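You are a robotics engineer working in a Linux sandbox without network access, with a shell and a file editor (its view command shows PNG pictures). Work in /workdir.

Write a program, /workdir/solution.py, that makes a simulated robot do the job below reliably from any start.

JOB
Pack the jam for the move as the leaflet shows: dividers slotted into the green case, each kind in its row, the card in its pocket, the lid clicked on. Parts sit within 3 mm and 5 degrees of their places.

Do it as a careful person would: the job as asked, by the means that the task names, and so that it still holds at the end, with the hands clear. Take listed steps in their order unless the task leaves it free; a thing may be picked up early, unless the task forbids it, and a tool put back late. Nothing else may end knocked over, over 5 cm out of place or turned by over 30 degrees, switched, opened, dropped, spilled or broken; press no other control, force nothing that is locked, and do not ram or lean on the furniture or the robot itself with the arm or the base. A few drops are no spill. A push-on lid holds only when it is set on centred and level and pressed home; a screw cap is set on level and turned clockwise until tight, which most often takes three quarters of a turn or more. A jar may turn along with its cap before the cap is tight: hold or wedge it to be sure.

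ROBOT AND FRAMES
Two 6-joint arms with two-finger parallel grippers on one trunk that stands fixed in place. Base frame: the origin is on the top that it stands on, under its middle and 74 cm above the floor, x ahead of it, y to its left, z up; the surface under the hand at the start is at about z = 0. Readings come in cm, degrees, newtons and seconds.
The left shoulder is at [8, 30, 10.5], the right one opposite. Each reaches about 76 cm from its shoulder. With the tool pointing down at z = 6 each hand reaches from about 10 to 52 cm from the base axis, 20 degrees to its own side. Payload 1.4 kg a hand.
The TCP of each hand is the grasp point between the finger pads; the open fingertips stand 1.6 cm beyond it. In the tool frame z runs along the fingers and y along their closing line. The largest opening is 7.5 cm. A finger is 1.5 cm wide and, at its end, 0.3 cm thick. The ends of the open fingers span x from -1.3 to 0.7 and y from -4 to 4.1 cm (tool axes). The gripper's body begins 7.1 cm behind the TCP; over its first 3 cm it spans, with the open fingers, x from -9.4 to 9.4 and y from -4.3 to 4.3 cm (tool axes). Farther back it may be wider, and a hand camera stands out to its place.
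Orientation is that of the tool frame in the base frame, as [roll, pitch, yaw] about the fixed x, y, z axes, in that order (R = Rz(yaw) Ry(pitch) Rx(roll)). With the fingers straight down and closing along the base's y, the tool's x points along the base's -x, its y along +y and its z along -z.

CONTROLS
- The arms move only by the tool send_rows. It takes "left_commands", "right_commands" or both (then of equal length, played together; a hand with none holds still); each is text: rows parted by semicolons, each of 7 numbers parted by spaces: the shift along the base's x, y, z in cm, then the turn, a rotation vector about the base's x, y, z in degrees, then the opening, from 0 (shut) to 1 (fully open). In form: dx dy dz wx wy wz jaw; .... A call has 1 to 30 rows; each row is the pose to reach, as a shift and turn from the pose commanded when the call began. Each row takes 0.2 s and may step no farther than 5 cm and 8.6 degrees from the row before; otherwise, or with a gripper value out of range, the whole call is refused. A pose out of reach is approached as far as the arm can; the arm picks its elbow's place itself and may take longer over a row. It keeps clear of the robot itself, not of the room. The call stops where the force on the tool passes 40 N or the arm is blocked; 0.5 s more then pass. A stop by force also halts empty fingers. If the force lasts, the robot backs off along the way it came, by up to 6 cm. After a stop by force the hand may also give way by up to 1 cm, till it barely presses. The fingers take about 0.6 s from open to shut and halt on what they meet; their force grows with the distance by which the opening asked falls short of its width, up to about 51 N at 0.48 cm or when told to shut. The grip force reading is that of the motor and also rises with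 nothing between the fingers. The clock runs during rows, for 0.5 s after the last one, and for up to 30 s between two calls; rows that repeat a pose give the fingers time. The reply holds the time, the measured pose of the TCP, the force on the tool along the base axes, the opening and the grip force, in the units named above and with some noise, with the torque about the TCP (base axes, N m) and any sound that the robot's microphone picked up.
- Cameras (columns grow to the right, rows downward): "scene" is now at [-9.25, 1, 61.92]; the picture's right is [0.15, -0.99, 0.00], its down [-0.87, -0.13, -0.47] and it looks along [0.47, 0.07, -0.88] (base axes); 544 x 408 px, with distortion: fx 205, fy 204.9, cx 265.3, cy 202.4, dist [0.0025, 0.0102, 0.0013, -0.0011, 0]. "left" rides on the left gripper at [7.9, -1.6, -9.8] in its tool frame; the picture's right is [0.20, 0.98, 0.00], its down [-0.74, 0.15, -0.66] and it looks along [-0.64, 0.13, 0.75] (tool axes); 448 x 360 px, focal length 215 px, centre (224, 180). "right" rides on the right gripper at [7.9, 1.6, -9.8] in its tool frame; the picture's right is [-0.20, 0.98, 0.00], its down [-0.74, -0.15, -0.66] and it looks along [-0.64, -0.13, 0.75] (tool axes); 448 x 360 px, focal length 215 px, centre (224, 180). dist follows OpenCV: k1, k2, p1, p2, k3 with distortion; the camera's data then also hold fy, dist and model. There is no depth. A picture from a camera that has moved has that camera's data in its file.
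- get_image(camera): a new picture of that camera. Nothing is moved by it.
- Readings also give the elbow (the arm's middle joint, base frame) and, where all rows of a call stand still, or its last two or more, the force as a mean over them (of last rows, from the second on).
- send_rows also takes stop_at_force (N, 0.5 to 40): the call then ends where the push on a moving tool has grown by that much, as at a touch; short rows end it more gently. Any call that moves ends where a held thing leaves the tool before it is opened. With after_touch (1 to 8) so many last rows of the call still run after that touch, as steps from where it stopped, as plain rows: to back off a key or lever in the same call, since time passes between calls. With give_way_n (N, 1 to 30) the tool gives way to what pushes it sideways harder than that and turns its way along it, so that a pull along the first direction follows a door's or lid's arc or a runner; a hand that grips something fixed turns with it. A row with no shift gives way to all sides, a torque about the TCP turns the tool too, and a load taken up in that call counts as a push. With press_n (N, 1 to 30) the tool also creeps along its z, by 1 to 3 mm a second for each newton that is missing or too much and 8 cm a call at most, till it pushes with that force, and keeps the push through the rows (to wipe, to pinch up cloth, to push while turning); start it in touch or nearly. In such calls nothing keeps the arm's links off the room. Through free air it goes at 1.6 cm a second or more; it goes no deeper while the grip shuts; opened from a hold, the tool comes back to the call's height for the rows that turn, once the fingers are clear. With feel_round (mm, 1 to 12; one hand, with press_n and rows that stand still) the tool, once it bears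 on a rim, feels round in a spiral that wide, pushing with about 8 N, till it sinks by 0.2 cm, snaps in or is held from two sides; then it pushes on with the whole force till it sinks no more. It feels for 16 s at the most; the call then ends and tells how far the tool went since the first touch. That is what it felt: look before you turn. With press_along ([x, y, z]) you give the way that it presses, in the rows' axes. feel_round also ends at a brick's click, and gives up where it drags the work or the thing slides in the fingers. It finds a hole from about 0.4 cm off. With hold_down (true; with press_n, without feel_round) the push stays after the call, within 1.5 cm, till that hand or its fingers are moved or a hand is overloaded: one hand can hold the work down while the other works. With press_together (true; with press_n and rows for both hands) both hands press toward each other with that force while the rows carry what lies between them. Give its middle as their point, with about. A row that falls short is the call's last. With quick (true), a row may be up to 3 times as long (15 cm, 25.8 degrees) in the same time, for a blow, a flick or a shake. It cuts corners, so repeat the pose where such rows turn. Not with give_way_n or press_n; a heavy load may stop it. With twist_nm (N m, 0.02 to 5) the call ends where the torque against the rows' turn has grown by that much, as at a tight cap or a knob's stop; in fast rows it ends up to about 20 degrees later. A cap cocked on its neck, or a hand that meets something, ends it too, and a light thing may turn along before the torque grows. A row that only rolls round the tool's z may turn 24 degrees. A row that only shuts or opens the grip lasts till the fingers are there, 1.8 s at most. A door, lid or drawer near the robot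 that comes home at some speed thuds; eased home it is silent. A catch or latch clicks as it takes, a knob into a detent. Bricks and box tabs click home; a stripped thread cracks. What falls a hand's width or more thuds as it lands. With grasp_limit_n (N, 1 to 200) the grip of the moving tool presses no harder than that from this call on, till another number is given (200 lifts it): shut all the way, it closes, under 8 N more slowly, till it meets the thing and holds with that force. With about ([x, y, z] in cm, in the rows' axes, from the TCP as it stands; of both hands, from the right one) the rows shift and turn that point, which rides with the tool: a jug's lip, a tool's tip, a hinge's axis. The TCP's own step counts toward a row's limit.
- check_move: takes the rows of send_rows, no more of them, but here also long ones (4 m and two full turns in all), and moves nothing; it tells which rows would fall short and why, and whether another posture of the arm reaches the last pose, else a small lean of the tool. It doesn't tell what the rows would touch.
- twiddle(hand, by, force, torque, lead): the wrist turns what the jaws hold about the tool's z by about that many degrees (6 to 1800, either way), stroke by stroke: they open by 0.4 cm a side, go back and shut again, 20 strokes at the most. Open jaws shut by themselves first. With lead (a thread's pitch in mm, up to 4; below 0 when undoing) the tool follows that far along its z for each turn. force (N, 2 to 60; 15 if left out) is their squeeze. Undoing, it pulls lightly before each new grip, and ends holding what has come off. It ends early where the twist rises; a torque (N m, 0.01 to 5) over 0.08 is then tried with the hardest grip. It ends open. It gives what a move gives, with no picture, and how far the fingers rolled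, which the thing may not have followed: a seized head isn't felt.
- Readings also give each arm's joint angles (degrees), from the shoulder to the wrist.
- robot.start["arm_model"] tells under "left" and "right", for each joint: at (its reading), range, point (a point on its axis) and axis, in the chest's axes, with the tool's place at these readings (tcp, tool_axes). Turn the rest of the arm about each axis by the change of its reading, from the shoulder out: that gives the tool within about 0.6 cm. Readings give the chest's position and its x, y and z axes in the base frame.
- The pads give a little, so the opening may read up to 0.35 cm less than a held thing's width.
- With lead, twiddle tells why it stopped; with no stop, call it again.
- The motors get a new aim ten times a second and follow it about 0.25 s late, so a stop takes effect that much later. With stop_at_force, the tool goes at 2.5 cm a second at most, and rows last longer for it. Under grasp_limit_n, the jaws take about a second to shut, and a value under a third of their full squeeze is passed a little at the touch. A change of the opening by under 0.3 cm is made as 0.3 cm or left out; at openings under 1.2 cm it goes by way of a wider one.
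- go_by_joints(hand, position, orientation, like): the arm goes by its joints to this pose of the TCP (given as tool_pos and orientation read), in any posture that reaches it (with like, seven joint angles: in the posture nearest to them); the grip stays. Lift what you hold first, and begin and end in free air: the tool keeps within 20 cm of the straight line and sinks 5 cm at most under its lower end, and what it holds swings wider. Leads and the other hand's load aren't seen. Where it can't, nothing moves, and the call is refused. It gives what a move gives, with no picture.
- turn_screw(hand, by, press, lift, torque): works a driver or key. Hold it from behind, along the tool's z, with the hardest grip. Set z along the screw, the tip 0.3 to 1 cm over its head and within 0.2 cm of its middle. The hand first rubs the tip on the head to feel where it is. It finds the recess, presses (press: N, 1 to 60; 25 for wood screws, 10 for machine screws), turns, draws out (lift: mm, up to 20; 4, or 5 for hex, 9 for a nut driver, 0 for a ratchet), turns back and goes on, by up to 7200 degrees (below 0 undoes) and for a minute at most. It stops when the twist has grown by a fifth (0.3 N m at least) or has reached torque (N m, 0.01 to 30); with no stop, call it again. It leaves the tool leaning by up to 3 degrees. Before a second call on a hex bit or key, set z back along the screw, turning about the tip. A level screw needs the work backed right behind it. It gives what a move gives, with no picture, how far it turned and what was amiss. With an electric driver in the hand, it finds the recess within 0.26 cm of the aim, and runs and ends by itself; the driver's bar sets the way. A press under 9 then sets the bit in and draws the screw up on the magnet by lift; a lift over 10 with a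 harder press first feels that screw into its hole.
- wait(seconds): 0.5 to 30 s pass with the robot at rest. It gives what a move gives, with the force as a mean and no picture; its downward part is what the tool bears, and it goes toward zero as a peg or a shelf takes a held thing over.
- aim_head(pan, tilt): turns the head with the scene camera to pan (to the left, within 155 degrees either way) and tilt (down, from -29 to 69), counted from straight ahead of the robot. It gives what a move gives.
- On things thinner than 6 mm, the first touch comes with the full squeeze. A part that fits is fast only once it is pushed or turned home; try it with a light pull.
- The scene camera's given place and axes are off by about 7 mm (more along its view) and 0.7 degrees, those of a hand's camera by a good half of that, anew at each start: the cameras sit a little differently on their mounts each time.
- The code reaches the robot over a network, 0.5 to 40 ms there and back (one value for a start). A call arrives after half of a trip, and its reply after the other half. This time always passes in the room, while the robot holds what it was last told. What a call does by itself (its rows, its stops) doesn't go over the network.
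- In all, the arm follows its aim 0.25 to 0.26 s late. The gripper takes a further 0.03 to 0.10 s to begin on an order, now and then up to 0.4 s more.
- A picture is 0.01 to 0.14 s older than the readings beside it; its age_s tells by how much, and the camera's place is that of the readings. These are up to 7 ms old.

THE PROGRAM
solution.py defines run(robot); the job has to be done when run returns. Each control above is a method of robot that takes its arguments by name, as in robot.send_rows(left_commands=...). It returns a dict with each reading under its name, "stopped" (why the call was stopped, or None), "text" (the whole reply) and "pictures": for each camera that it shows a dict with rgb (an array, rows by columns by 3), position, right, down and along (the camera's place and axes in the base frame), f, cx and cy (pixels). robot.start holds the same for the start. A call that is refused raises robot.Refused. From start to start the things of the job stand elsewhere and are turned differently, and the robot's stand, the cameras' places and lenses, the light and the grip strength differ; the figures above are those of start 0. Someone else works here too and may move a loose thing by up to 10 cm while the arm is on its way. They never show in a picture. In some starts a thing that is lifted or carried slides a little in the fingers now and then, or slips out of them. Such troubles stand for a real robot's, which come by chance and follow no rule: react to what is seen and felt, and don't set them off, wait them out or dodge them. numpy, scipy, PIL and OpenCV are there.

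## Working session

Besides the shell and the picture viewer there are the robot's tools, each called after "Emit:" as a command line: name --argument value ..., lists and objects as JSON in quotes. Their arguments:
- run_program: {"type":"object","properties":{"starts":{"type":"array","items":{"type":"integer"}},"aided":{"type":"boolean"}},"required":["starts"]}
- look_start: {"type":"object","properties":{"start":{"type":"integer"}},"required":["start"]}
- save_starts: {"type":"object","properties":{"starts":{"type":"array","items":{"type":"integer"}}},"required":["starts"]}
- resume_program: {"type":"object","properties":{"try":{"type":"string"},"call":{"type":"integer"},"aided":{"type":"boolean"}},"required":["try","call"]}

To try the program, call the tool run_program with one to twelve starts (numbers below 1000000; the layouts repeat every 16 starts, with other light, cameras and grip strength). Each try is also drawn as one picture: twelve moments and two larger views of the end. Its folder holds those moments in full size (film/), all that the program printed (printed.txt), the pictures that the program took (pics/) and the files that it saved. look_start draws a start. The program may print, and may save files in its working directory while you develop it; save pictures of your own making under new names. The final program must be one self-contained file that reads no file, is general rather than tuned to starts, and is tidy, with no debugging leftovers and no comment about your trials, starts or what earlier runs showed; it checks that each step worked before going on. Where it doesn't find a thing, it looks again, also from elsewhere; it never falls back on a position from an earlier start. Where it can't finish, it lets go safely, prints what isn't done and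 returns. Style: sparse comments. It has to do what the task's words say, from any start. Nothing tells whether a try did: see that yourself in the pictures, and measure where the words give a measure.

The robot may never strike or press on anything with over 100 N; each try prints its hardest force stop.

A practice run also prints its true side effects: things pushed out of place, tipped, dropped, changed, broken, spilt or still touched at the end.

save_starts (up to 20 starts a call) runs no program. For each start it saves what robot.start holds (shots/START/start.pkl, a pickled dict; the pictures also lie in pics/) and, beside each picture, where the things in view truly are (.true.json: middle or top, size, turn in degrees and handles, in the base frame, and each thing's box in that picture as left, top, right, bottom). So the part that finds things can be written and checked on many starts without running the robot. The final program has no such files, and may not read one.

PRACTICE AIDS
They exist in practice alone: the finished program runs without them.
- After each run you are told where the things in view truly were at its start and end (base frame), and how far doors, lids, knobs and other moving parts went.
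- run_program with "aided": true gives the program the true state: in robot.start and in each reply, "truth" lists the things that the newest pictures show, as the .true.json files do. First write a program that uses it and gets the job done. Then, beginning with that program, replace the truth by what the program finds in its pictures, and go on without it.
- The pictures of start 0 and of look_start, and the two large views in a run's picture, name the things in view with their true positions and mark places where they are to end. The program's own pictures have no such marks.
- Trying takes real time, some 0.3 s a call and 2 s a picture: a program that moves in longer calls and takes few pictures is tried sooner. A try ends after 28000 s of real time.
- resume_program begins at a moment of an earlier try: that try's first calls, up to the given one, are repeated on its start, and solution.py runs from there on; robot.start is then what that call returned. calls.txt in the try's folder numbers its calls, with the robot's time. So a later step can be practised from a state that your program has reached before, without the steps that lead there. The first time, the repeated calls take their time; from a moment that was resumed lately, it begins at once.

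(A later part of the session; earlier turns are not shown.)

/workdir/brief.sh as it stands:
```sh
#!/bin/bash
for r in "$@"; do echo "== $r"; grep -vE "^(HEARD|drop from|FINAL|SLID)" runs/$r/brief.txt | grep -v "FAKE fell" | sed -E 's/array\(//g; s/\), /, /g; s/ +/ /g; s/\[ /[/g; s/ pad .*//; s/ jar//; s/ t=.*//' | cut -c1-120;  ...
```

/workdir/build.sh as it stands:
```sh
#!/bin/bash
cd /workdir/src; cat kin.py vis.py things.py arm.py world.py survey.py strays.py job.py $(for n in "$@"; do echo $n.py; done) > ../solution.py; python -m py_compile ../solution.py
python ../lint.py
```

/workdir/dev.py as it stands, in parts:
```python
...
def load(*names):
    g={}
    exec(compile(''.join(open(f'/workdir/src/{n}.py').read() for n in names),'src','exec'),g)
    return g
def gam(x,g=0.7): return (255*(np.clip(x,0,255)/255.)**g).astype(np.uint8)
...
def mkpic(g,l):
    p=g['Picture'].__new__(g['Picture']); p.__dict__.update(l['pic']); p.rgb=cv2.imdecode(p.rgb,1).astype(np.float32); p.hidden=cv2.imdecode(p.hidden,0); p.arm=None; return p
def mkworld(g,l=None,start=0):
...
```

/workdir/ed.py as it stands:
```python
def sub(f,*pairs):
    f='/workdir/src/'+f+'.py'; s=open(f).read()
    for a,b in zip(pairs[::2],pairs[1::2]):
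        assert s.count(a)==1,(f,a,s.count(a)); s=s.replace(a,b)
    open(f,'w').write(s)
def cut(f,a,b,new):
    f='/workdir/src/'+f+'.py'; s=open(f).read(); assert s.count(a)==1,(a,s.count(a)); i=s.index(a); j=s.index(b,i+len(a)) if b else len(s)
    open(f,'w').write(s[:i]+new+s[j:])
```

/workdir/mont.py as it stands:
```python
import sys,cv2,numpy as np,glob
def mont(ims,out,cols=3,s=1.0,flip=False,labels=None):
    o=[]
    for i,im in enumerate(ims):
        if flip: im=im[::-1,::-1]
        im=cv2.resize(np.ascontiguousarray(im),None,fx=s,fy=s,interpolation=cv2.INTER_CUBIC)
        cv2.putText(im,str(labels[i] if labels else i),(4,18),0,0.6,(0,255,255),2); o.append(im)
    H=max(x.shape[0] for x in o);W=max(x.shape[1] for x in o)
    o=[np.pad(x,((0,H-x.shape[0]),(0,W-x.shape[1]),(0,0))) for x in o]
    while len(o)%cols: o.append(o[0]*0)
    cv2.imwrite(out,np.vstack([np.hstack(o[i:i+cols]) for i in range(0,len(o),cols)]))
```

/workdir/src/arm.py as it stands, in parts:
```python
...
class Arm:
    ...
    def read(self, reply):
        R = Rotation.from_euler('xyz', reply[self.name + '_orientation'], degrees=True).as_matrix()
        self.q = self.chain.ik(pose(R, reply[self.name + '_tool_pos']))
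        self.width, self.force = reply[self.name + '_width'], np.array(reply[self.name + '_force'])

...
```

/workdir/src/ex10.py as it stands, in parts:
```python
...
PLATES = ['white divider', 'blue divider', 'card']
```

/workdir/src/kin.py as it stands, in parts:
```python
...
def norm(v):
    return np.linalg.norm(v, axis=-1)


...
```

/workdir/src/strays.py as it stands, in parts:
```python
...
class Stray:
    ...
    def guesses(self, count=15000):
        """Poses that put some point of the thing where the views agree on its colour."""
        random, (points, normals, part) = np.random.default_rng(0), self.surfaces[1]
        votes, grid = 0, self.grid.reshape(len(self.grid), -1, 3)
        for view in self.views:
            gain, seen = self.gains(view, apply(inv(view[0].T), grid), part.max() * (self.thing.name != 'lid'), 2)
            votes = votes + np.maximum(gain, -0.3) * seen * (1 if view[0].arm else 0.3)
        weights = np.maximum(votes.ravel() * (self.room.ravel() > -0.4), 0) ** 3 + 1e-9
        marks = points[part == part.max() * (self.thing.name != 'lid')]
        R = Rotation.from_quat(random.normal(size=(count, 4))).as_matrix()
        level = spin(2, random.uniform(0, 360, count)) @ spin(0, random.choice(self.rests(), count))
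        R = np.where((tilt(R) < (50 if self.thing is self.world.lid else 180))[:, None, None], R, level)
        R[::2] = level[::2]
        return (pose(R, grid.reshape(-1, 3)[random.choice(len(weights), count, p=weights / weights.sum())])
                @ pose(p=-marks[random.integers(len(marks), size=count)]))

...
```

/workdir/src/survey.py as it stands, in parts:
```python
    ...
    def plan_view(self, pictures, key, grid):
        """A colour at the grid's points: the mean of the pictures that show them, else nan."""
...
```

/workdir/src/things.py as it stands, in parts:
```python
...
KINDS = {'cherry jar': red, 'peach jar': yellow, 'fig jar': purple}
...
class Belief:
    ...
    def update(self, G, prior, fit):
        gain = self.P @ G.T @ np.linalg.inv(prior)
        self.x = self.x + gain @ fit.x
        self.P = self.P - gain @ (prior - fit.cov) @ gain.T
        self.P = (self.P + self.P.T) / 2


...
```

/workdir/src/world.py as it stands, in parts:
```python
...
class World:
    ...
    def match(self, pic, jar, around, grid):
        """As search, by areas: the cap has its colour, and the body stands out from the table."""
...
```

```bash
cd /workdir && python - <<'EOF'
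from ed import *
sub('strays', "        votes, grid = 0, self.grid.reshape(len(self.grid), -1, 3)\n", "        grid = self.grid.reshape(len(self.grid), -1, 3)\n        votes = np.zeros(grid.shape[:2])\n",
"votes = votes + np.maximum(gain", "votes += np.maximum(gain")
EOF
cat > src/ex11.py <<'EOF'
CHANCE, ROWS, SEED, SKIP = {**dict.fromkeys(PLATES, 0.6)}, (0.5, 24), 1, list(KINDS) + ['lid']
EOF
./build.sh dbg ex6 ex10 ex11; cp -r src old/src_025
```

```text
ATTR? w sum 288
LONG 384             normals.append(np.tile(np.eye(3)[axis] * (2 * si
LONG 433             normals = [wall * [1, 1, 0] * 2 * np.pi * (z1 - 
LONG 1405                 options.append((rest, seated[off.argmin()], 
```

Emit:
run_program --starts '[2,3,6,7,8,10]' --aided true

```text
start 2: the program ran to its end; ended at 403 s after 277 calls; force stops 0; side effects: none; picture: runs/025_start2/film.png
truly, at the start (base frame, cm): jam case middle [37.5, -16.7, 2.6], turned 13.0 degrees; white divider middle [34.5, -33.7, 3.0], turned -166.0 degrees; blue divider middle [36.0, -39.5, 3.0], turned -166.0 degrees; white divider middle [35.3, -36.6, 3.0], turned -166.0 degrees; blue divider middle [36.8, -42.4, 3.0], turned -166.0 degrees; fragile card middle [37.5, -45.3, 4.2], turned -166.0 degrees; cherry jam jar middle [21.6, 24.3, 3.4], turned 51.0 degrees; cherry jam jar middle [18.8, -10.5, 3.4], turned -86.0 degrees; cherry jam jar middle [35.5, 7.9, 3.4], turned -13.0 degrees; peach jam jar middle [8.7, 5.9, 3.4], turned 17.0 degrees; peach jam jar middle [59.4, 9.5, 3.4], turned -24.0 degrees; peach jam jar middle [18.1, 0.9, 3.4], turned -10.0 degrees; fig jam jar middle [37.1, -0.2, 3.4], turned -88.0 degrees; fig jam jar middle [30.7, 31.1, 3.4], turned 121.0 degrees; fig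 jam jar middle [38.9, 17.2, 3.4], turned 42.0 degrees; clear lid middle [33.6, -62.6, 2.8], turned 9.0 degrees
truly, at the end (base frame, cm): jam case middle [37.5, -16.7, 2.6], turned 13.0 degrees; white divider middle [36.7, -13.3, 2.6], turned -166.0 degrees; blue divider middle [40.3, -15.5, 2.6], turned -76.0 degrees; white divider middle [38.1, -19.0, 2.6], turned -167.0 degrees; blue divider middle [34.6, -16.9, 2.6], turned -77.0 degrees; fragile card middle [39.8, -26.1, 3.8], turned -166.0 degrees; cherry jam jar middle [21.6, 24.3, 3.4], turned 51.0 degrees; cherry jam jar middle [18.8, -10.5, 3.4], turned -86.0 degrees; cherry jam jar middle [35.5, 7.9, 3.4], turned -13.0 degrees; peach jam jar middle [8.7, 5.9, 3.4], turned 17.0 degrees; peach jam jar middle [59.4, 9.5, 3.4], turned -24.0 degrees; peach jam jar middle [18.1, 0.9, 3.4], turned -10.0 degrees; fig jam jar middle [37.1, -0.2, 3.4], turned -88.0 degrees; fig jam jar middle [30.7, 31.1, 3.4], turned 121.0 degrees; fig jam jar middle [38.9, 17.2, 3.4], turned 42.0 degrees; clear lid middle [33.6, -62.6, 2.8], turned 9.0 degrees
FINAL  w6 b8 w7 b16 f13 cj3703 cj387 cj1807 pj2791 pj2013 pj2110 fj2163 fj5344 fj3812 c4684
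 3 drops 3 troubles
END t=403/499

start 3: the program ran to its end; ended at 904 s after 600 calls; force stops 0; side effects: none; picture: runs/025_start3/film.png
truly, at the start (base frame, cm): jam case middle [35.4, -3.4, 2.6], turned 89.0 degrees; white divider middle [39.4, -20.6, 3.0], turned 176.0 degrees; blue divider middle [39.1, -26.6, 3.0], turned 176.0 degrees; white divider middle [39.2, -23.6, 3.0], turned 176.0 degrees; blue divider middle [38.9, -29.6, 3.0], turned 176.0 degrees; fragile card middle [38.7, -32.6, 4.2], turned 176.0 degrees; cherry jam jar middle [25.6, 34.2, 3.4], turned 83.0 degrees; cherry jam jar middle [33.6, 11.9, 3.4], turned 15.0 degrees; cherry jam jar middle [38.1, 36.8, 3.4], turned -149.0 degrees; peach jam jar middle [28.5, 24.7, 3.4], turned 140.0 degrees; peach jam jar middle [54.7, 18.9, 3.4], turned -16.0 degrees; peach jam jar middle [51.0, 36.2, 3.4], turned -102.0 degrees; fig jam jar middle [43.4, 12.2, 3.4], turned 139.0 degrees; fig jam jar middle [17.4, -18.1, 3.4], turned 58.0 degrees; fig jam jar middle [5.8, 8.4, 3.4], turned 96.0 degrees; clear lid middle [34.4, -52.2, 2.8], turned 47.0 degrees
truly, at the end (base frame, cm): jam case middle [35.4, -3.4, 2.6], turned 89.0 degrees; white divider middle [31.9, -3.3, 2.6], turned -91.0 degrees; blue divider middle [34.9, -0.5, 2.6], turned 179.0 degrees; white divider middle [37.8, -3.4, 2.6], turned -91.0 degrees; blue divider middle [34.8, -6.3, 2.6], turned 180.0 degrees; fragile card middle [45.1, -3.4, 3.8], turned -91.0 degrees; cherry jam jar middle [25.6, 34.2, 3.4], turned 83.0 degrees; cherry jam jar middle [33.6, 11.9, 3.4], turned 15.0 degrees; cherry jam jar middle [38.1, 36.8, 3.4], turned -149.0 degrees; peach jam jar middle [28.5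, 24.7, 3.4], turned 140.0 degrees; peach jam jar middle [54.7, 18.9, 3.4], turned -16.0 degrees; peach jam jar middle [51.0, 36.2, 3.4], turned -102.0 degrees; fig jam jar middle [43.4, 12.2, 3.4], turned 139.0 degrees; fig jam jar middle [17.4, -18.1, 3.4], turned 58.0 degrees; fig jam jar middle [5.8, 8.4, 3.4], turned 96.0 degrees; clear lid middle [34.4, -52.2, 2.8], turned 47.0 degrees
FINAL  w6 b8 w6 b6 f17 cj446 cj507 cj857 pj697 pj1954 pj1558 fj315 fj2320 fj3511 c4901
 4 drops 6 troubles
END t=904/1162

start 6: the program ran to its end; ended at 604 s after 388 calls; force stops 0; side effects: none; picture: runs/025_start6/film.png
truly, at the start (base frame, cm): jam case middle [21.6, 2.7, 2.6], turned -1.0 degrees; white divider middle [31.2, -12.9, 3.0], turned 158.0 degrees; blue divider middle [28.9, -18.4, 3.0], turned 158.0 degrees; white divider middle [30.0, -15.6, 3.0], turned 158.0 degrees; blue divider middle [27.7, -21.2, 3.0], turned 158.0 degrees; fragile card middle [26.6, -24.0, 4.2], turned 158.0 degrees; cherry jam jar middle [53.7, 48.6, 3.4], turned 113.0 degrees; cherry jam jar middle [30.9, 23.9, 3.4], turned 53.0 degrees; cherry jam jar middle [37.6, -2.5, 3.4], turned 7.0 degrees; peach jam jar middle [16.1, 47.3, 3.4], turned 14.0 degrees; peach jam jar middle [35.8, 11.4, 3.4], turned -11.0 degrees; peach jam jar middle [24.5, 47.5, 3.4], turned -55.0 degrees; fig jam jar middle [45.8, 14.1, 3.4], turned -169.0 degrees; fig jam jar middle [16.1, 23.0, 3.4], turned -130.0 degrees; fig jam jar middle [42.3, 34.7, 3.4], turned 3.0 degrees; clear lid middle [39.6, -44.9, 2.8], turned 150.0 degrees
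truly, at the end (base frame, cm): jam case middle [21.6, 2.7, 2.6], turned -1.0 degrees; white divider middle [21.6, 6.2, 2.6], turned 180.0 degrees; blue divider middle [24.6, 3.2, 2.6], turned -90.0 degrees; white divider middle [21.6, 0.3, 2.6], turned 179.0 degrees; blue divider middle [18.6, 3.3, 2.6], turned -91.0 degrees; fragile card middle [21.5, -7.0, 3.8], turned 179.0 degrees; cherry jam jar middle [53.7, 48.6, 3.4], turned 113.0 degrees; cherry jam jar middle [30.9, 23.9, 3.4], turned 53.0 degrees; cherry jam jar middle [37.6, -2.5, 3.4], turned 7.0 degrees; peach jam jar middle [16.1, 47.3, 3.4], turned 14.0 degrees; peach jam jar middle [35.8, 11.4, 3.4], turned -11.0 degrees; peach jam jar middle [24.5, 47.5, 3.4], turned -55.0 degrees; fig jam jar middle [45.8, 14.1, 3.4], turned -169.0 degrees; fig jam jar middle [16.1, 23.0, 3.4], turned -130.0 degrees; fig jam jar middle [42.3, 34.7, 3.4], turned 3.0 degrees; clear lid middle [39.6, -44.9, 2.8], turned 150.0 degrees
FINAL  w8 b6 w6 b8 f7 cj4000 cj1514 cj1154 pj4390 pj865 pj4430 fj1713 fj2550 fj3774 c5164
 4 drops 4 troubles
END t=604/728

start 7: the program ran to its end; ended at 1377 s after 720 calls; force stops 0; side effects: none; picture: runs/025_start7/film.png
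truly, at the start (base frame, cm): jam case middle [31.5, -19.3, 2.6], turned -88.0 degrees; white divider middle [33.2, -32.8, 3.0], turned -175.0 degrees; blue divider middle [33.7, -38.7, 3.0], turned -175.0 degrees; white divider middle [33.4, -35.7, 3.0], turned -175.0 degrees; blue divider middle [33.9, -41.7, 3.0], turned -175.0 degrees; fragile card middle [34.2, -44.7, 4.2], turned -175.0 degrees; cherry jam jar middle [39.0, 10.3, 3.4], turned 112.0 degrees; cherry jam jar middle [12.0, -8.1, 3.4], turned 155.0 degrees; cherry jam jar middle [62.6, 11.9, 3.4], turned 97.0 degrees; peach jam jar middle [30.0, 15.2, 3.4], turned 51.0 degrees; peach jam jar middle [14.9, 11.1, 3.4], turned 98.0 degrees; peach jam jar middle [52.2, 20.7, 3.4], turned -149.0 degrees; fig jam jar middle [23.4, 4.2, 3.4], turned -37.0 degrees; fig jam jar middle [43.2, -0.1, 3.4], turned -113.0 degrees; fig jam jar middle [39.5, 22.6, 3.4], turned -47.0 degrees; clear lid middle [15.6, -56.3, 2.8], turned -5.0 degrees
truly, at the end (base frame, cm): jam case middle [31.5, -19.3, 2.6], turned -88.0 degrees; white divider middle [35.1, -19.1, 2.6], turned -88.0 degrees; blue divider middle [0.1, -51.7, 0.2], turned 81.0 degrees; white divider middle [29.2, -19.3, 2.6], turned -88.0 degrees; blue divider middle [32.1, -16.3, 2.6], turned 1.0 degrees; fragile card middle [21.6, -43.2, 0.2], turned -108.0 degrees; cherry jam jar middle [39.0, 10.3, 3.4], turned 112.0 degrees; cherry jam jar middle [12.0, -8.1, 3.4], turned 155.0 degrees; cherry jam jar middle [62.6, 11.9, 3.4], turned 97.0 degrees; peach jam jar middle [30.0, 15.2, 3.4], turned 51.0 degrees; peach jam jar middle [14.9, 11.1, 3.4], turned 98.0 degrees; peach jam jar middle [52.2, 20.7, 3.4], turned -149.0 degrees; fig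 jam jar middle [23.4, 4.2, 3.4], turned -37.0 degrees; fig jam jar middle [43.2, -0.1, 3.4], turned -113.0 degrees; fig jam jar middle [39.5, 22.6, 3.4], turned -47.0 degrees; clear lid middle [15.6, -56.3, 2.8], turned -5.0 degrees
GIVE UP the blue divider is not found
GIVE UP no arm can bring the card
FINAL  w9 b4365/90 w10 b11 f2384/90 cj208 cj2560 cj2568 pj131 pj1620 pj2158 fj202 fj1770 fj1477 c4077
 4 drops 13 troubles
END t=1377/1809

start 8: the program ran to its end; ended at 339 s after 243 calls; force stops 0; side effects: none; picture: runs/025_start8/film.png
truly, at the start (base frame, cm): jam case middle [33.5, -8.2, 2.6], turned -91.0 degrees; white divider middle [30.6, -22.4, 3.0], turned 175.0 degrees; blue divider middle [30.1, -28.3, 3.0], turned 175.0 degrees; white divider middle [30.3, -25.4, 3.0], turned 175.0 degrees; blue divider middle [29.8, -31.3, 3.0], turned 175.0 degrees; fragile card middle [29.6, -34.3, 4.2], turned 175.0 degrees; cherry jam jar middle [35.5, 17.4, 3.4], turned 116.0 degrees; cherry jam jar middle [56.5, 13.6, 3.4], turned 75.0 degrees; cherry jam jar middle [44.8, 25.9, 3.4], turned 110.0 degrees; peach jam jar middle [49.8, 36.1, 3.4], turned -23.0 degrees; peach jam jar middle [27.9, 17.5, 3.4], turned 5.0 degrees; peach jam jar middle [32.9, 29.8, 3.4], turned 142.0 degrees; fig jam jar middle [18.8, 21.1, 3.4], turned 33.0 degrees; fig jam jar middle [15.8, -1.0, 3.4], turned -81.0 degrees; fig jam jar middle [20.4, 11.3, 3.4], turned 154.0 degrees; clear lid middle [36.7, -52.7, 2.8], turned -138.0 degrees
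truly, at the end (base frame, cm): jam case middle [33.6, -8.2, 2.6], turned -91.0 degrees; white divider middle [37.1, -8.2, 2.6], turned -90.0 degrees; blue divider middle [34.2, -11.1, 2.6], turned 180.0 degrees; white divider middle [31.2, -8.1, 2.6], turned -90.0 degrees; blue divider middle [34.2, -5.2, 2.6], turned 180.0 degrees; fragile card middle [23.9, -8.1, 3.8], turned -91.0 degrees; cherry jam jar middle [35.5, 17.4, 3.4], turned 116.0 degrees; cherry jam jar middle [56.5, 13.6, 3.4], turned 75.0 degrees; cherry jam jar middle [44.8, 25.9, 3.4], turned 110.0 degrees; peach jam jar middle [49.8, 36.1, 3.4], turned -23.0 degrees; peach jam jar middle [27.9, 17.5, 3.4], turned 5.0 degrees; peach jam jar middle [32.9, 29.8, 3.4], turned 142.0 degrees; fig jam jar middle [18.8, 21.1, 3.4], turned 33.0 degrees; fig jam jar middle [15.8, -1.0, 3.4], turned -81.0 degrees; fig jam jar middle [20.4, 11.3, 3.4], turned 154.0 degrees; clear lid middle [36.7, -52.7, 2.8], turned -138.0 degrees
FINAL  w8 b8 w8 b8 f7 cj545 cj1608 cj427 pj1506 pj705 pj327 fj1003 fj1267 fj840 c4478
 1 drops 1 troubles
END t=339/439

start 10: the program ran to its end; ended at 2862 s after 1381 calls; force stops 0; side effects: jam peach1 broken; spilled 65 ml or g; something was spilt; picture: runs/025_start10/film.png
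truly, at the start (base frame, cm): jam case middle [32.9, 1.8, 2.6], turned 103.0 degrees; white divider middle [33.0, -13.0, 3.0], turned -180.0 degrees; blue divider middle [33.0, -19.0, 3.0], turned 180.0 degrees; white divider middle [33.0, -16.0, 3.0], turned -180.0 degrees; blue divider middle [33.0, -22.0, 3.0], turned 180.0 degrees; fragile card middle [33.0, -25.0, 4.2], turned -180.0 degrees; cherry jam jar middle [32.0, 39.7, 3.4], turned -57.0 degrees; cherry jam jar middle [32.0, 18.7, 3.4], turned 175.0 degrees; cherry jam jar middle [42.7, 27.7, 3.4], turned 70.0 degrees; peach jam jar middle [23.0, 34.8, 3.4], turned 106.0 degrees; peach jam jar middle [43.2, 40.8, 3.4], turned -105.0 degrees; fig jam jar middle [13.8, 18.7, 3.4], turned 156.0 degrees; fig jam jar middle [33.0, 28.5, 3.4], turned -121.0 degrees; fig jam jar middle [24.9, 20.4, 3.4], turned -6.0 degrees; clear lid middle [44.3, -43.1, 2.8], turned -144.0 degrees; slotted block middle [33.0, -19.0, 1.1], turned -90.0 degrees
truly, at the end (base frame, cm): jam case middle [32.9, 1.8, 2.6], turned 103.0 degrees; white divider middle [27.4, 25.3, 2.2], turned 68.0 degrees; blue divider middle [31.7, 4.6, 2.6], turned -168.0 degrees; white divider middle [19.4, 9.3, 0.2], turned 78.0 degrees; blue divider middle [32.9, -1.2, 2.6], turned -167.0 degrees; fragile card middle [42.4, 3.9, 3.8], turned 102.0 degrees; cherry jam jar middle [37.4, 29.7, 2.5], turned -173.0 degrees; cherry jam jar middle [34.1, 17.9, 3.4], turned 177.0 degrees; cherry jam jar middle [43.5, 28.3, 3.4], turned 78.0 degrees; peach jam jar middle [22.8, 35.0, 2.4], turned 171.0 degrees; peach jam jar middle [15.3, 46.0, 2.5], turned -99.0 degrees; fig jam jar middle [7.7, 7.8, 2.5], turned 141.0 degrees; fig jam jar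 middle [31.5, 27.4, 3.4], turned -109.0 degrees; fig jam jar middle [26.6, 14.1, 2.4], turned 42.0 degrees; clear lid middle [44.3, -43.1, 2.8], turned -144.0 degrees
GIVE UP the white divider is not where it was
GIVE UP the left arm has no free way
FINAL  w2426/11 b8 w1325/90 b8 f10 cj1740/90 cj1153 cj2279 pj239/90 pj674/90 fj2854/90 fj193 fj893/90 c4655
 8 drops 13 troubles
END t=2862/3572
```

```bash
cd /workdir && ./brief.sh 025_start7 025_start10 025_start3
```

```text
== 025_start7
DROP 71 right white divider [33.82 -30.38 0. ]
LOCATED 89 white divider ([33.4, -34.5, 3.3], [-0. , 0.9, 0.4], 'table') | true [-0.04 0.31 0.15] tilt 48/64
RESCUE 5.0 right 2 [-7. 0. 2.2] tilt 154
HANDOVER 102 0 [60. -36. 139. 20. -1. -93.]
DROP 157 right white divider [32.95 -33.19 0. ]
LOCATED 175 white divider ([35.3, -35.9, 3.5], [0. , -0.3, 0.9], 'table') | true [0.01 0.47 -0.54] tilt 5/20
RESCUE 1.0 right 0 [-1.3 0. 3.3] tilt 160
DROP 221 right blue divider [32.16 -22.14 0. ]
LOCATED 271 blue divider False | true [1.74 -19.86 0.8 ] tilt 7/0
TROUBLE 271 the blue divider is not found
LOCATED 322 blue divider False | true [1.74 -19.86 0.8 ] tilt 7/0
TROUBLE 322 the blue divider is not found
LOCATED 371 blue divider False | true [1.74 -19.86 0.8 ] tilt 7/0
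TROUBLE 371 the blue divider is not found
LOCATED 422 blue divider False | true [1.74 -19.86 0.8 ] tilt 7/0
TROUBLE 422 the blue divider is not found
LOCATED 471 blue divider False | true [1.74 -19.86 0.8 ] tilt 7/0
GIVE UP the blue divider is not found
DROP 483 right blue divider [33.76 -41.93 0. ]
LOCATED 518 blue divider ([33.9, -38.6, 2.6], [-0., -1., -0.], 'table') | true [-0.01 0. -0.19] tilt 90/91
RESCUE 3.3 right 2 [7. 0. 2.2] tilt 166
HANDOVER 531 1 [24. -32. 124. 29. 2. 89.]
HANDOVER 548 0 [-58. -45. 120. 46. 1. 40.]
TROUBLE 587 the rack is not where it was
TROUBLE 616 the rack is not where it was
TROUBLE 640 no arm can bring the card
TROUBLE 664 no arm can bring the card
TROUBLE 688 no arm can bring the card
GIVE UP no arm can bring the card
== 025_start10
DROP 73 right white divider [31.72 -4.84 0. ]
LOCATED 92 white divider ([30.5, -11.4, 2.6], [-0., 1., -0.], 'table') | true [-0.49 -0.78 -0.25] tilt 90/93
RESCUE 5.1 left 2 [-7. 0. 2.2] tilt 164
HANDOVER 108 0 [-42. -15. 98. 27. 5. -24.]
TROUBLE 127 the fingers miss the white divider
DROP 128 left white divider [33.46 39.67 0. ]
TROUBLE 128 the white divider slipped out of the fingers
LOCATED 158 white divider ([33.2, 68.7, 3.9], [-0.3, -0.9, -0.1], 'table') | true [-14.24 -58.89 -3.7 ] tilt 90/98
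RESCUE 3.5 left 2 [-5. 0. 2.2] tilt 158
TROUBLE 172 the white divider is not where it was
LOCATED 190 white divider ([35.2, 70.4, 6.9], [-0.6, 0.6, -0.4], 'table') | true [-16.16 -60.59 -6.72] tilt 90/114
RESCUE 4.0 left 1 [-7.3 0. 3.3] tilt 114
TROUBLE 204 the white divider is not where it was
LOCATED 221 white divider ([32.4, 69.7, 5.9], [-0.5, -0.5, 0.7], 'table') | true [-13.39 -59.88 -5.73] tilt 90/42
RESCUE 0.8 left 0 [-1.3 0. 3.3] tilt 138
GIVE UP the white divider is not where it was
TROUBLE 245 the white divider is not where it was
LOCATED 291 white divider ([42.8, -9.4, 3.4], [0.4, -0.9, 0. ], 'table') | true [-0.25 -1.01 -0.04] tilt 88/89
RESCUE 4.4 left 1 [7.3 0. 3.3] tilt 105
DROP 308 left white divider [43.4 -9.25 0. ]
LOCATED 356 white divider ([19. , 10.2, 0.2], [-0., -1., -0.], 'table') | true [0.03 -0.43 0.05] tilt 90/90
LOCATED 379 peach ([40.4, 69.6, 2.4], [0., 1., 0.], 'table') | true [-30.47 -22.68 0.95] tilt 0/90
LOCATED 401 peach ([49.4, 69.1, 2.4], [0., 1., 0.], 'table') | true [-26.38 -34.35 0.95] tilt 0/90
RESCUE 4.3 right 2 [-5. 0. 2.2] tilt 150
STOP 418 stopped in row 5 (right hand): the held thing left the tool; the comma
DROP 418 right white divider [18.95 11.13 0. ]
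TROUBLE 418 the white divider slipped out of the fingers
LOCATED 454 white divider ([19.1, 11.7, 0.2], [0., 1., 0.], 'table') | true [0.11 -0.5 0.05] tilt 90/90
LOCATED 477 cherry ([22.2, 69.8, 3.8], [-0.6, 0.2, -0.7], 'table') | true [15.18 -40.08 -1.35] tilt 90/137
LOCATED 532 peach False | true [-25.07 -23.58 -0.9 ] tilt 90/0
LOCATED 543 peach ([45.4, 69. , 2.4], [0., 1., 0.], 'table') | true [-30.09 -23.03 0.05] tilt 90/90
LOCATED 551 fig ([26.2, 14.9, 2.4], [0., 1., 0.], 'table') | true [0.44 -0.79 -0.05] tilt 90/90
RESCUE 5.5 left 2 [-7. 0. 2.2] tilt 150
DROP 573 left white divider [19.23 11.08 0. ]
TROUBLE 573 the white divider slipped out of the fingers
LOCATED 608 white divider ([19.3, 9.8, 0.2], [0., 1., 0.], 'table') | true [0.12 -0.49 0.05] tilt 90/90
LOCATED 641 cherry ([36.5, 30.7, 2.4], [0., 1., 0.], 'table') | true [0.89 -1.04 0.05] tilt 90/90
LOCATED 650 peach ([21.5, 35.5, 2.4], [0., 1., 0.], 'table') | true [1.27 -0.54 -0.05] tilt 90/90
LOCATED 661 peach ([46.3, 69.4, 2.4], [0., 1., 0.], 'table') | true [-31.02 -23.39 0.05] tilt 90/90
LOCATED 694 peach ([13.4, 46.1, 2.4], [0., 1., 0.], 'table') | true [1.91 -0.08 0.05] tilt 90/90
LOCATED 713 fig ([26.2, 14.8, 2.4], [0., 1., 0.], 'table') | true [0.45 -0.69 -0.05] tilt 90/90
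LOCATED 731 fig ([7.6, 7.6, 2.4], [0., 1., 0.], 'table') | true [0.06 0.22 0.05] tilt 90/90
RESCUE 4.7 left 2 [7. 0. 2.2] tilt 165
TROUBLE 732 the left arm has no free way
LOCATED 767 white divider ([19.2, 9.7, 0.2], [-0., 1., -0.], 'table') | true [0.19 -0.4 0.05] tilt 90/90
LOCATED 778 cherry ([36.4, 30.7, 2.4], [0., 1., 0.], 'table') | true [1.01 -0.97 0.05] tilt 90/90
LOCATED 787 peach ([21.5, 35.5, 2.4], [0., 1., 0.], 'table') | true [1.25 -0.54 -0.05] tilt 90/90
LOCATED 798 peach ([43.6, 69.6, 2.4], [0., 1., 0.], 'table') | true [-28.27 -23.55 0.05] tilt 90/90
LOCATED 818 peach ([17.1, 68.8, 3.8], [-0.1, -0.9, -0.3], 'table') | true [-1.79 -22.83 -1.26] tilt 90/109
LOCATED 828 fig ([26.1, 14.8, 2.4], [0., 1., 0.], 'table') | true [0.5 -0.69 -0.05] tilt 90/90
LOCATED 835 fig ([7.7, 7.6, 2.4], [0., 1., 0.], 'table') | true [0.02 0.18 0.05] tilt 90/90
RESCUE 4.7 left 2 [7. 0. 2.2] tilt 165
GIVE UP the left arm has no free way
DROP 852 right blue divider [34.68 -8.62 0. ]
LOCATED 898 blue divider ([33.6, -16.6, 4.7], [0., 0., 1.], 'table') | true [-0.49 -0.9 -0.27] tilt 0/1
LOCATED 909 cherry ([36.5, 30.8, 2.4], [0., 1., 0.], 'table') | true [0.89 -1.05 0.05] tilt 90/90
LOCATED 918 peach ([21.5, 35.6, 2.4], [0., 1., 0.], 'table') | true [1.28 -0.6 -0.05] tilt 90/90
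LOCATED 929 peach ([43.5, 70. , 2.4], [0., 1., 0.], 'table') | true [-28.23 -23.95 0.05] tilt 90/90
LOCATED 960 peach ([19.5, 13. , 2.4], [0., 1., 0.], 'table') | true [3.27 22.05 -0.05] tilt 90/90
LOCATED 971 fig ([26.1, 14.8, 2.4], [0., 1., 0.], 'table') | true [0.52 -0.69 -0.05] tilt 90/90
LOCATED 978 fig ([7.7, 7.6, 2.4], [0., 1., 0.], 'table') | true [0.03 0.21 0.05] tilt 90/90
RESCUE 0.8 right 0 [-1.3 0. 3.3] tilt 176
DROP 1027 right blue divider [33.07 0.05 0. ]
LOCATED 1063 blue divider ([31.8, -0.5, 5.3], [-0.3, 0. , 1. ], 'table') | true [-0.12 -0.86 -0.19] tilt 18/18
LOCATED 1074 cherry ([36.3, 30.8, 2.4], [0., 1., 0.], 'table') | true [1.07 -1.14 0.05] tilt 90/90
LOCATED 1083 peach ([21.5, 35.6, 2.4], [0., 1., 0.], 'table') | true [1.33 -0.62 -0.05] tilt 90/90
LOCATED 1093 peach ([42.1, 69.9, 2.4], [0., 1., 0.], 'table') | true [-26.75 -23.88 0.05] tilt 90/90
LOCATED 1104 peach ([19.6, 12.9, 2.4], [0., 1., 0.], 'table') | true [3.17 22.07 -0.05] tilt 90/90
LOCATED 1115 fig ([26.1, 14.9, 2.4], [0., 1., 0.], 'table') | true [0.49 -0.79 -0.05] tilt 90/90
LOCATED 1121 fig ([7.7, 7.7, 2.4], [0., 1., 0.], 'table') | true [-0.03 0.12 0.05] tilt 90/90
RESCUE 3.2 right 0 [-1.3 0. 3.3] tilt 173
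DROP 1177 right card [35.79 -20.34 0. ]
LOCATED 1211 card ([33.2, -19.9, 2.7], [0., -1., 0.], 'table') | true [-0.55 -0.92 -0.34] tilt 90/89
LOCATED 1222 cherry ([36.4, 30.8, 2.4], [0., 1., 0.], 'table') | true [0.95 -1.13 0.05] tilt 90/90
LOCATED 1231 peach ([21.5, 35.7, 2.4], [0., 1., 0.], 'table') | true [1.33 -0.72 -0.05] tilt 90/90
LOCATED 1294 peach ([21.2, 68.3, 4.6], [0.4, -0.6, -0.7], 'table') | true [-5.85 -22.28 -2.12] tilt 90/134
LOCATED 1304 peach ([19.5, 12.9, 2.4], [0., 1., 0.], 'table') | true [3.25 22.06 -0.05] tilt 90/90
LOCATED 1315 fig ([26. , 14.9, 2.4], [0., 1., 0.], 'table') | true [0.57 -0.8 -0.05] tilt 90/90
LOCATED 1321 fig ([7.7, 7.7, 2.4], [0., 1., 0.], 'table') | true [-0.03 0.13 0.05] tilt 90/90
RESCUE 4.6 right 2 [0. 0. 2.4] tilt 178
HANDOVER 1336 0 [35. -25. 130. 10. -10. 97.]
== 025_start3
DROP 103 right white divider [39.91 -21.26 0. ]
LOCATED 121 white divider ([39.5, -24.3, 4.7], [0., 0., 1.], 'table') | true [-0.28 1.32 -0.31] tilt 0/2
RESCUE 0.8 right 0 [-1.3 0. 3.3] tilt 175
DROP 163 right blue divider [39.02 -27.78 0. ]
LOCATED 182 blue divider ([39.1, -27.7, 3. ], [0., 0., 1.], 'rack') | true [-0.05 1.04 0. ] tilt 0/0
DROP 224 right blue divider [38.57 -30.84 0. ]
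LOCATED 243 blue divider ([38.5, -30.8, 3. ], [0., 0., 1.], 'rack') | true [0.22 1.28 0. ] tilt 5/0
DROP 281 right card [40.44 -30.32 0. ]
LOCATED 299 card ([37. , -34.7, 6. ], [-0.4, 0.3, 0.8], 'table') | true [0.19 1.17 0.03] tilt 32/33
RESCUE 4.1 right 1 [2. 0. 5.6] tilt 157
HANDOVER 312 1 [64. -13. 138. -43. 2. -43.]
HANDOVER 330 0 [-32. -45. 149. -6. -9. -76.]
TROUBLE 433 the card does not go in
TROUBLE 519 the card does not go in
```

```bash
cd /workdir && cat show.py dev.py; awk '/^HANDOVER 108/,/^LOCATED 158/' runs/025_start10/debug.txt | cut -c1-170; sed -n '100,130p' runs/025_start10/calls.txt | cut -c1-100
```

```text
from dev import *
g=load('kin','vis','things','arm','world','survey','strays','job','dbg'); globals().update(g)
ims=[];lab=[]
for a in sys.argv[1:]:
    r,ns=a.split(':'); L=logs(r)
    for n in map(int,ns.split(',')):
        l=min(L,key=lambda l:abs(l['n']-n)); w=mkworld(g,l); p=mkpic(g,l); im=canvas(p,1.25)
        for th in w.present():
            if th is not w.rack and apply(inv(p.T),th.T[:3,3])[2]>3 and (l['tag']=='scene' or norm(th.xy-p.T[:2,3])<22):
                for s in th.shapes:
                    for k,P,N in s.outline(p,inv(p.T)@th.T,True)[:1]: dots(im,p.pixels(apply(th.T,P[::2])),(255,0,255) if th.name!='fig jar' else (0,255,255),1.25,.8)
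        ims.append(im if l['tag']=='scene' else im[:360]); lab.append(f"{r[4:]} {l['n']}")
mont(ims,'v/a.png',3,1,labels=lab)
import pickle, json, glob, sys, numpy as np, cv2
from mont import mont
np.set_printoptions(precision=2,suppress=True,linewidth=170)
def load(*names):
    g={}
    exec(compile(''.join(open(f'/workdir/src/{n}.py').read() for n in names),'src','exec'),g)
    return g
def gam(x,g=0.7): return (255*(np.clip(x,0,255)/255.)**g).astype(np.uint8)
def canvas(pic,s=2): return cv2.resize(gam(pic.rgb[:,:,::-1]),None,fx=s,fy=s,interpolation=cv2.INTER_CUBIC)
def dots(im,uv,col,s=2,r=1):
    for p in np.asarray(uv).reshape(-1,2):
        if np.abs(p).max()<5000: cv2.circle(im,tuple(np.rint(((p+0.5)*s-0.5)*16).astype(int)),int(r*16),col,-1,cv2.LINE_AA,4)
def logs(run):
    L=[l for f in sorted(glob.glob(f'/workdir/runs/{run}/log??.pkl')) for l in pickle.load(open(f,'rb'))]
    return L
def mkpic(g,l):
    p=g['Picture'].__new__(g['Picture']); p.__dict__.update(l['pic']); p.rgb=cv2.imdecode(p.rgb,1).astype(np.float32); p.hidden=cv2.imdecode(p.hidden,0); p.arm=None; return p
def mkworld(g,l=None,start=0):
    class Rb: pass
    Rb.start=pickle.load(open(f'/workdir/shots/{start}/start.pkl','rb')); w=g['Packer'](Rb())
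    if l:
        s=l['state']; w.belief.x=s['x'].copy(); w.leaflet=s['leaflet']; by={'case':w.case,'rack':w.rack,'left':w.arms[0],'right':w.arms[1],None:None,'table':g['Table']}
        for a,(q,wd,m,sl) in zip(w.arms,s['arms']): a.q,a.width,a.mount,a.slack=q,wd,m,sl
        for t,(k,T,c,loc,*fl) in zip(w.things,s["things"]):
            t.known,t.seen,t.carrier,t.local=k,k,by[c],loc
            if c in('left','right'): by[c].held=t
    return w
HANDOVER 108 0 [-42. -15.  98.  27.   5. -24.] t=231
  114 pin white divider 1.00 [ 0.11 -1.92 -0.06 -0.84 -0.46  5.89] | true [-0.6  -0.87  0.57] tilt 65/66
  settle 0.07 lift 0.32 [0. 0. 0.]
  116 pin white divider 0.50 [0. 0. 0. 0. 0. 0.] | true [ 0.84 -2.09  0.37] tilt 65/66
  settle 0.14 lift 0.11 [0. 0. 0.]
  118 pin white divider 0.30 [0. 0. 0. 0. 0. 0.] | true [ 0.84 -2.09  0.38] tilt 65/66
  settle 0.13 lift 0.66 [0. 0. 0.]
  120 pin white divider 0.15 [0. 0. 0. 0. 0. 0.] | true [ 1.13 -1.89  0.33] tilt 67/67
  settle 0.13 lift 0.05 [ 0.11  0.05 -0.17]
HEARD 127 heard: thud [0.5, 0.9, 0.9] [0.7, 0.8, -0.5]
TROUBLE 127 the fingers miss the white divider
 CKPT 127
drop from [32.24 41.46 18.56]
DROP 128 left white divider [33.46 39.67  0.  ] pad [37.91 43.46 23.3 ]
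TROUBLE 128 the white divider slipped out of the fingers
 CKPT 128
 STRAY 147 white divider 0.83 [32.26 64.65  3.95] [-0.14  0.3  -0.94] spot [33.46 39.67] t=311
 STRAY 158 white divider 0.47 [33.24 68.69  3.9 ] [-0.34 -0.93 -0.14] spot [32.26 64.65] t=344
  150 pin white divider 0.50 [-0.11  0.    1.52 -0.02  5.07 -0.02] | true [-14.24 -58.89  -3.7 ] tilt 90/98
  152 pin white divider 0.50 [0. 0. 0. 0. 0. 0.] | true [-14.24 -58.89  -3.7 ] tilt 90/98
  154 pin white divider 0.50 [0. 0. 0. 0. 0. 0.] | true [-14.24 -58.89  -3.7 ] tilt 90/98
  156 pin white divider 0.50 [-0.12  0.04  1.25 -0.01  4.89 -0.18] | true [-14.24 -58.89  -3.7 ] tilt 90/98
  158 pin white divider 0.50 [0. 0. 0. 0. 0. 0.] | true [-14.24 -58.89  -3.7 ] tilt 90/98
LOCATED 158 white divider (array([33.2, 68.7,  3.9]), array([-0.3, -0.9, -0.1]), 'table') | true [-14.24 -58.89  -3.7 ] tilt 90/98
100 170.0 s get_image
101 171.3 s send_rows
102 171.3 s get_image
103 172.7 s send_rows
104 172.7 s get_image
105 174.2 s send_rows
106 179.9 s send_rows
107 181.8 s send_rows
108 183.2 s send_rows
109 187.8 s send_rows
110 191.7 s send_rows
111 192.8 s send_rows
112 196.0 s send_rows
113 198.9 s send_rows
114 198.9 s get_image
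115 200.5 s send_rows
116 200.5 s get_image
117 201.8 s send_rows
118 201.8 s get_image
119 203.4 s send_rows
120 203.4 s get_image
121 204.8 s send_rows
122 206.5 s send_rows
123 208.2 s send_rows
124 209.9 s send_rows
125 211.0 s send_rows
126 212.7 s send_rows
127 214.8 s send_rows
128 218.9 s send_rows
129 222.3 s send_rows
130 225.4 s send_rows
```

```bash
cd /workdir && python show.py 025_start10:102,114,116,120,147,152 025_start7:232,240,250
```

```text
(no output)
```

View /workdir/v/a.png

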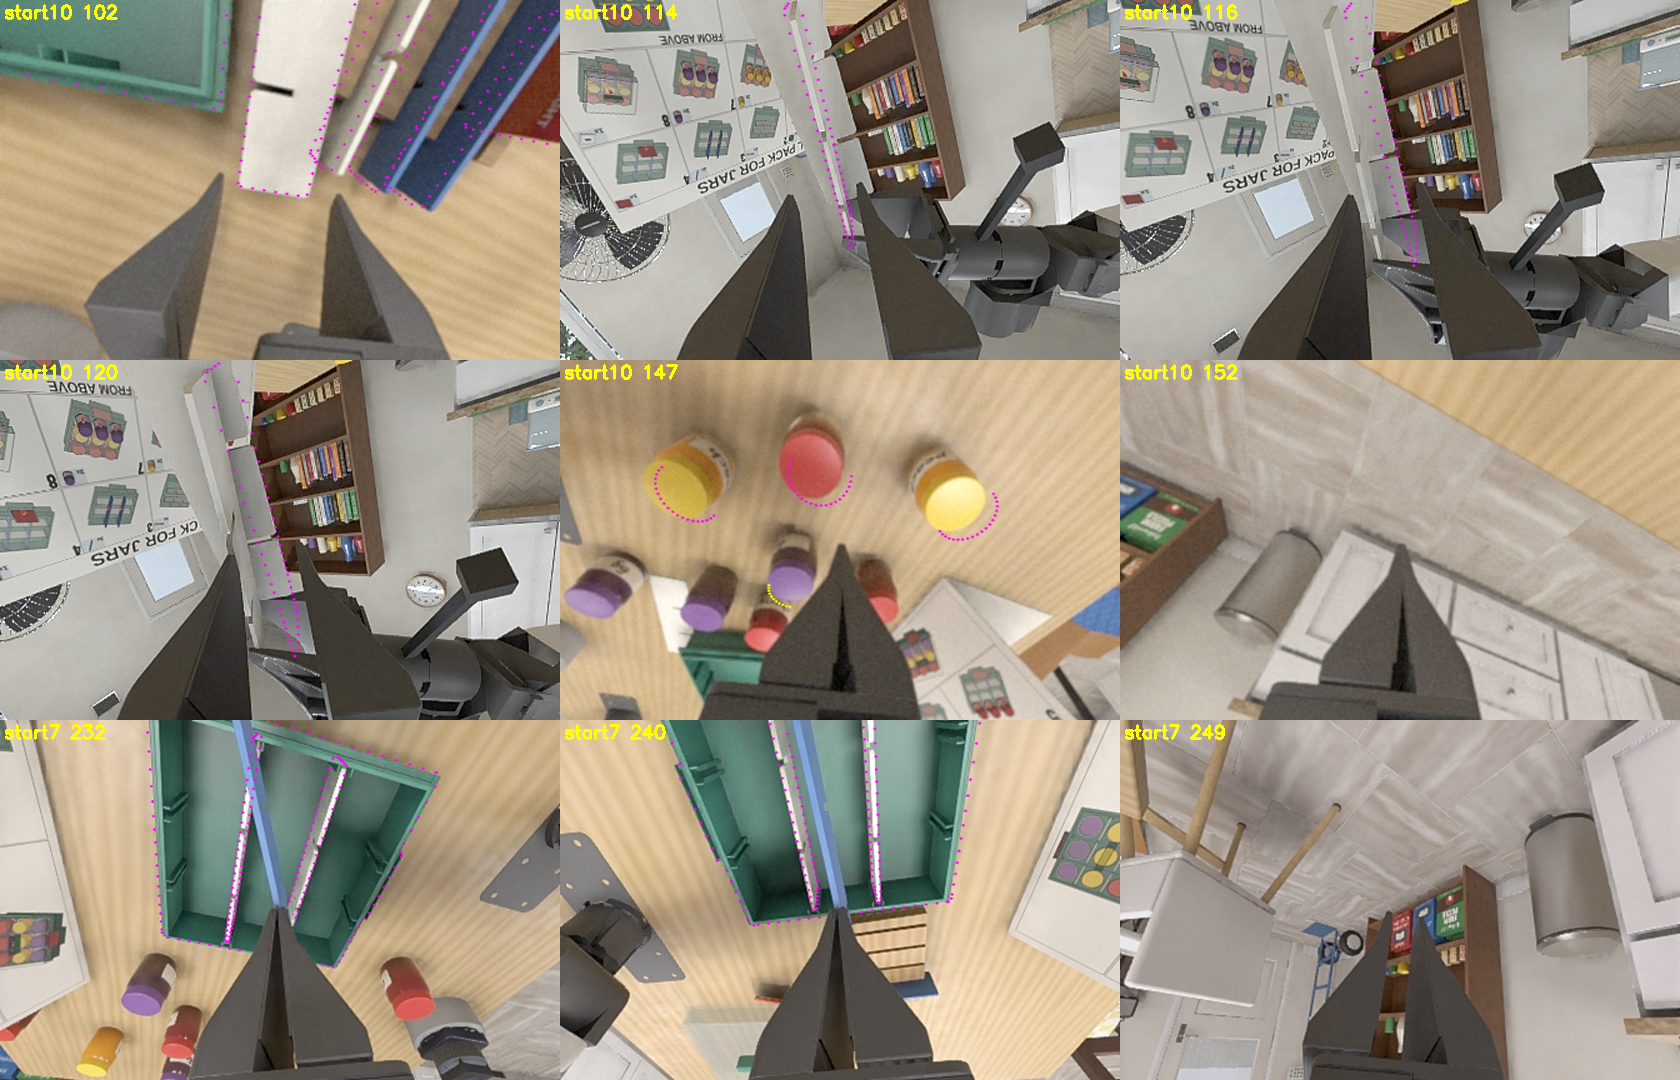

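```bash
cd /workdir && cat > t37.py <<'EOF'
import re,glob,numpy as np
for f in sorted(glob.glob('runs/02[2-5]*/debug.txt')):
    L=open(f).read().split('\n')
    for i,l in enumerate(L):
        if l.startswith('HANDOVER'):
            pins=[];res=''
            for k in L[i+1:i+25]:
                m=re.match(r'\s+(\d+) pin (\w+) .*?\[([^\]]*)\]',k)
                if m: pins.append((m[1],m[2],np.array(m[3].split(),float)))
                if k.startswith((' GRASP','TROUBLE')): res=k[:3].strip(); break
            if pins and pins[0][1] in('white','blue','card'): print(f[6:8]+'_'+f[14:].split('/')[0],pins[0][0],pins[0][1],l.split()[2],np.round(pins[0][2],1),' '.join('%.1f'%np.linalg.norm(p[2][:3]) for p in pins[1:]),res)
EOF
python t37.py; cat > t38.py <<'EOF'
from dev import *
g=load('kin','vis','things','arm','world','survey','strays','job'); globals().update(g)
ims=[];lab=[]
for r in ['025_start10','025_start7','025_start2','025_start3','025_start6','025_start8','024_start0','024_start1','024_start4','024_start5','024_start9','023_start11']:
    L=pickle.load(open(f'runs/{r}/log00.pkl','rb')); S=[l for l in L if l['tag']=='scene'][:6]; w=mkworld(g,S[-1]); P=[mkpic(g,l) for l in S]
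    x,y=np.meshgrid(np.arange(90,-20,-.5),np.arange(100,-100,-.5),indexing='ij'); G=np.stack([x,y,0*x],-1)
    ims.append(gam(np.nan_to_num(np.dstack([w.plan_view(P,lambda c:c[...,k],G) for k in (2,1,0)])))); lab.append(r)
mont(ims,'v/a.png',4,1,labels=lab)
EOF
python t38.py
```

```text
22_1 109 white 2 [-0.8  0.   0.1 -3.4 -0.1  0.1] 0.3 0.0 0.1 GR
22_1 127 white 1 [-0.6  0.2  0.8  0.3  1.7  0.6] 0.2 0.3 0.1 GR
22_1 144 white 2 [-0.2  0.4 -0.9 -0.1  1.2 -1.1] 0.3 0.1 0.1 GR
22_1 161 white 1 [-0.2  0.3 -0.2  1.2  1.4  1. ] 0.2 0.3 0.1 GR
22_1 178 white 2 [-0.   0.4  0.2  1.   0.4 -1.1] 0.2 0.2 0.1 GR
22_1 195 white 0 [ 0.5  0.5 -0.4  2.2 -0.6  0.5] 0.3 0.2 0.0 GR
22_1 278 white 1 [ 0.9  0.4 -0.  -3.2 -0.1  2.2] 0.4 0.5 0.1 GR
22_1 295 white 0 [ 1.  -0.7 -0.   1.6  0.1 -0.7] 0.7 0.6 0.2 GR
22_1 542 card 1 [ 0.5  0.7 -0.3  4.2  0.9 -0.5] 0.3 0.2 0.2 GR
22_1 558 card 1 [-0.8 -0.8  0.2 -0.5 -4.7  0.4] 0.1 0.3 0.1 GR
22_1 576 card 0 [ 0.2  0.5 -0.2  0.6 -0.4  0. ] 0.3 0.3 0.1 GR
22_11 118 white 2 [0. 0. 0. 0. 0. 0.] 0.0 0.0 0.0 GR
22_11 135 white 0 [-0.5 -0.  -1.2  1.3  0.4  0.7] 0.6 0.1 0.1 GR
22_11 226 white 1 [-0.2 -0.3  1.  -1.2 -0.9  0.3] 0.6 0.2 0.1 GR
22_11 244 white 0 [-0.   0.1 -0.1  4.8  0.2 -0. ] 0.7 0.3 0.1 GR
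22_4 315 blue 1 [-1.2  0.6  0.   1.   0.9 -0.6] 0.5 0.2 0.3 GR
22_4 333 blue 0 [ 1.  -1.1  0.5 -7.7 -0.8  0.2] 0.8 0.4 0.1 GR
22_5 176 white 0 [-1.3 -0.6 -0.3 -1.4  0.1  0.6] 0.5 0.6 0.2 GR
22_5 334 blue 1 [-0.7  0.3  0.1  0.8  0.4 -2.3] 0.1 0.1 0.2 GR
22_5 352 blue 0 [-0.2 -0.5  0.6 -0.7  1.7  0.6] 0.1 0.1 0.1 GR
23_0 115 white 0 [ 0.4  0.1 -0.2  0.   0.2 -1.1] 0.1 0.2 0.0 GR
23_0 202 white 0 [-0.4 -0.1 -0.2 -4.4  1.3  0.2] 0.1 0.3 0.1 GR
23_0 359 blue 0 [-0.7  1.8 -0.   2.5  1.3 -7.6] 0.6 0.1 0.1 GR
23_0 449 blue 2 [ 0.4 -0.1  0.3  0.6 -1.2  0.6] 0.2 0.0 0.1 GR
23_0 466 blue 1 [-0.1  0.  -0.5  0.   0.5 -0.7] 0.5 0.1 0.0 GR
23_0 484 blue 1 [-0.6  0.9  0.7 -0.3 -0.2  0.9] 0.1 0.3 0.2 GR
23_0 500 blue 2 [ 0.1 -0.4 -0.1  0.3 -0.   0.4] 0.1 0.0 0.0 GR
23_0 518 blue 0 [ 0.3  0.1 -0.2  0.4 -1.9  0.6] 0.1 0.1 0.2 GR
23_0 603 card 0 [-0.6 -0.1  0.9  0.4  1.6 -1.6] 0.5 0.1 0.2 GR
23_11 178 white 1 [-0.   0.1  1.  -5.2  0.   0.6] 0.0 0.1 0.1 GR
23_11 195 white 0 [-1.1  0.1 -0.   3.9  0.4 -0.6] 0.5 0.6 0.2 GR
23_11 293 blue 0 [ 0.1  0.2 -0.3  0.4 -0.6 -0.7] 0.2 0.0 0.1 GR
23_11 389 blue 1 [-1.  -0.2  0.5 -5.5  1.4  0.8] 0.2 0.3 0.1 GR
23_11 408 blue 0 [-0.4 -0.  -0.9 -0.6 -1.9  0.3] 0.7 0.5 0.1 GR
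23_11 439 blue 2 [-0.7 -0.2 -1.3  1.1  4.8  0.1] 0.1 0.1 0.1 GR
23_11 456 blue 0 [ 0.5  0.  -0.7 -1.9  0.3  0.2] 0.3 0.3 0.2 GR
23_11 558 card 0 [ 0.4  0.2 -0.3  2.2 -0.2 -0.7] 0.1 0.1 0.1 GR
23_3 109 white 0 [0. 0. 0. 0. 0. 0.] 0.0 0.0 0.0 GR
23_5 172 white 0 [-0.1  0.1 -1.2  2.4  0.3 -0.1] 0.3 0.1 0.2 GR
25_10 114 white 0 [ 0.1 -1.9 -0.1 -0.8 -0.5  5.9] 0.0 0.0 0.0 TRO
25_10 1341 card 0 [-0.5  0.1  0.2 -1.9 -0.2  1.5] 0.1 0.1 0.0 GR
25_3 317 card 1 [-0.5  1.2 -0.5  1.2 -0.3  1.3] 0.2 0.1 0.2 GR
25_3 335 card 0 [ 0.  -1.3 -1.   0.7  0.1 -2.2] 0.1 0.3 0.2 GR
25_6 194 white 0 [ 0.4 -1.3  0.  -4.4  0.6 -1.4] 0.5 0.4 0.0 GR
25_7 108 white 0 [0. 0. 0. 0. 0. 0.] 0.0 0.0 0.0 GR
25_7 536 blue 1 [ 0.1  0.2  0.5 -0.6 -1.1  1.6] 0.0 0.1 0.2 GR
25_7 553 blue 0 [ 0.1  0.3 -1.4  0.1  0.6 -0.6] 0.5 0.3 0.2 GR
```

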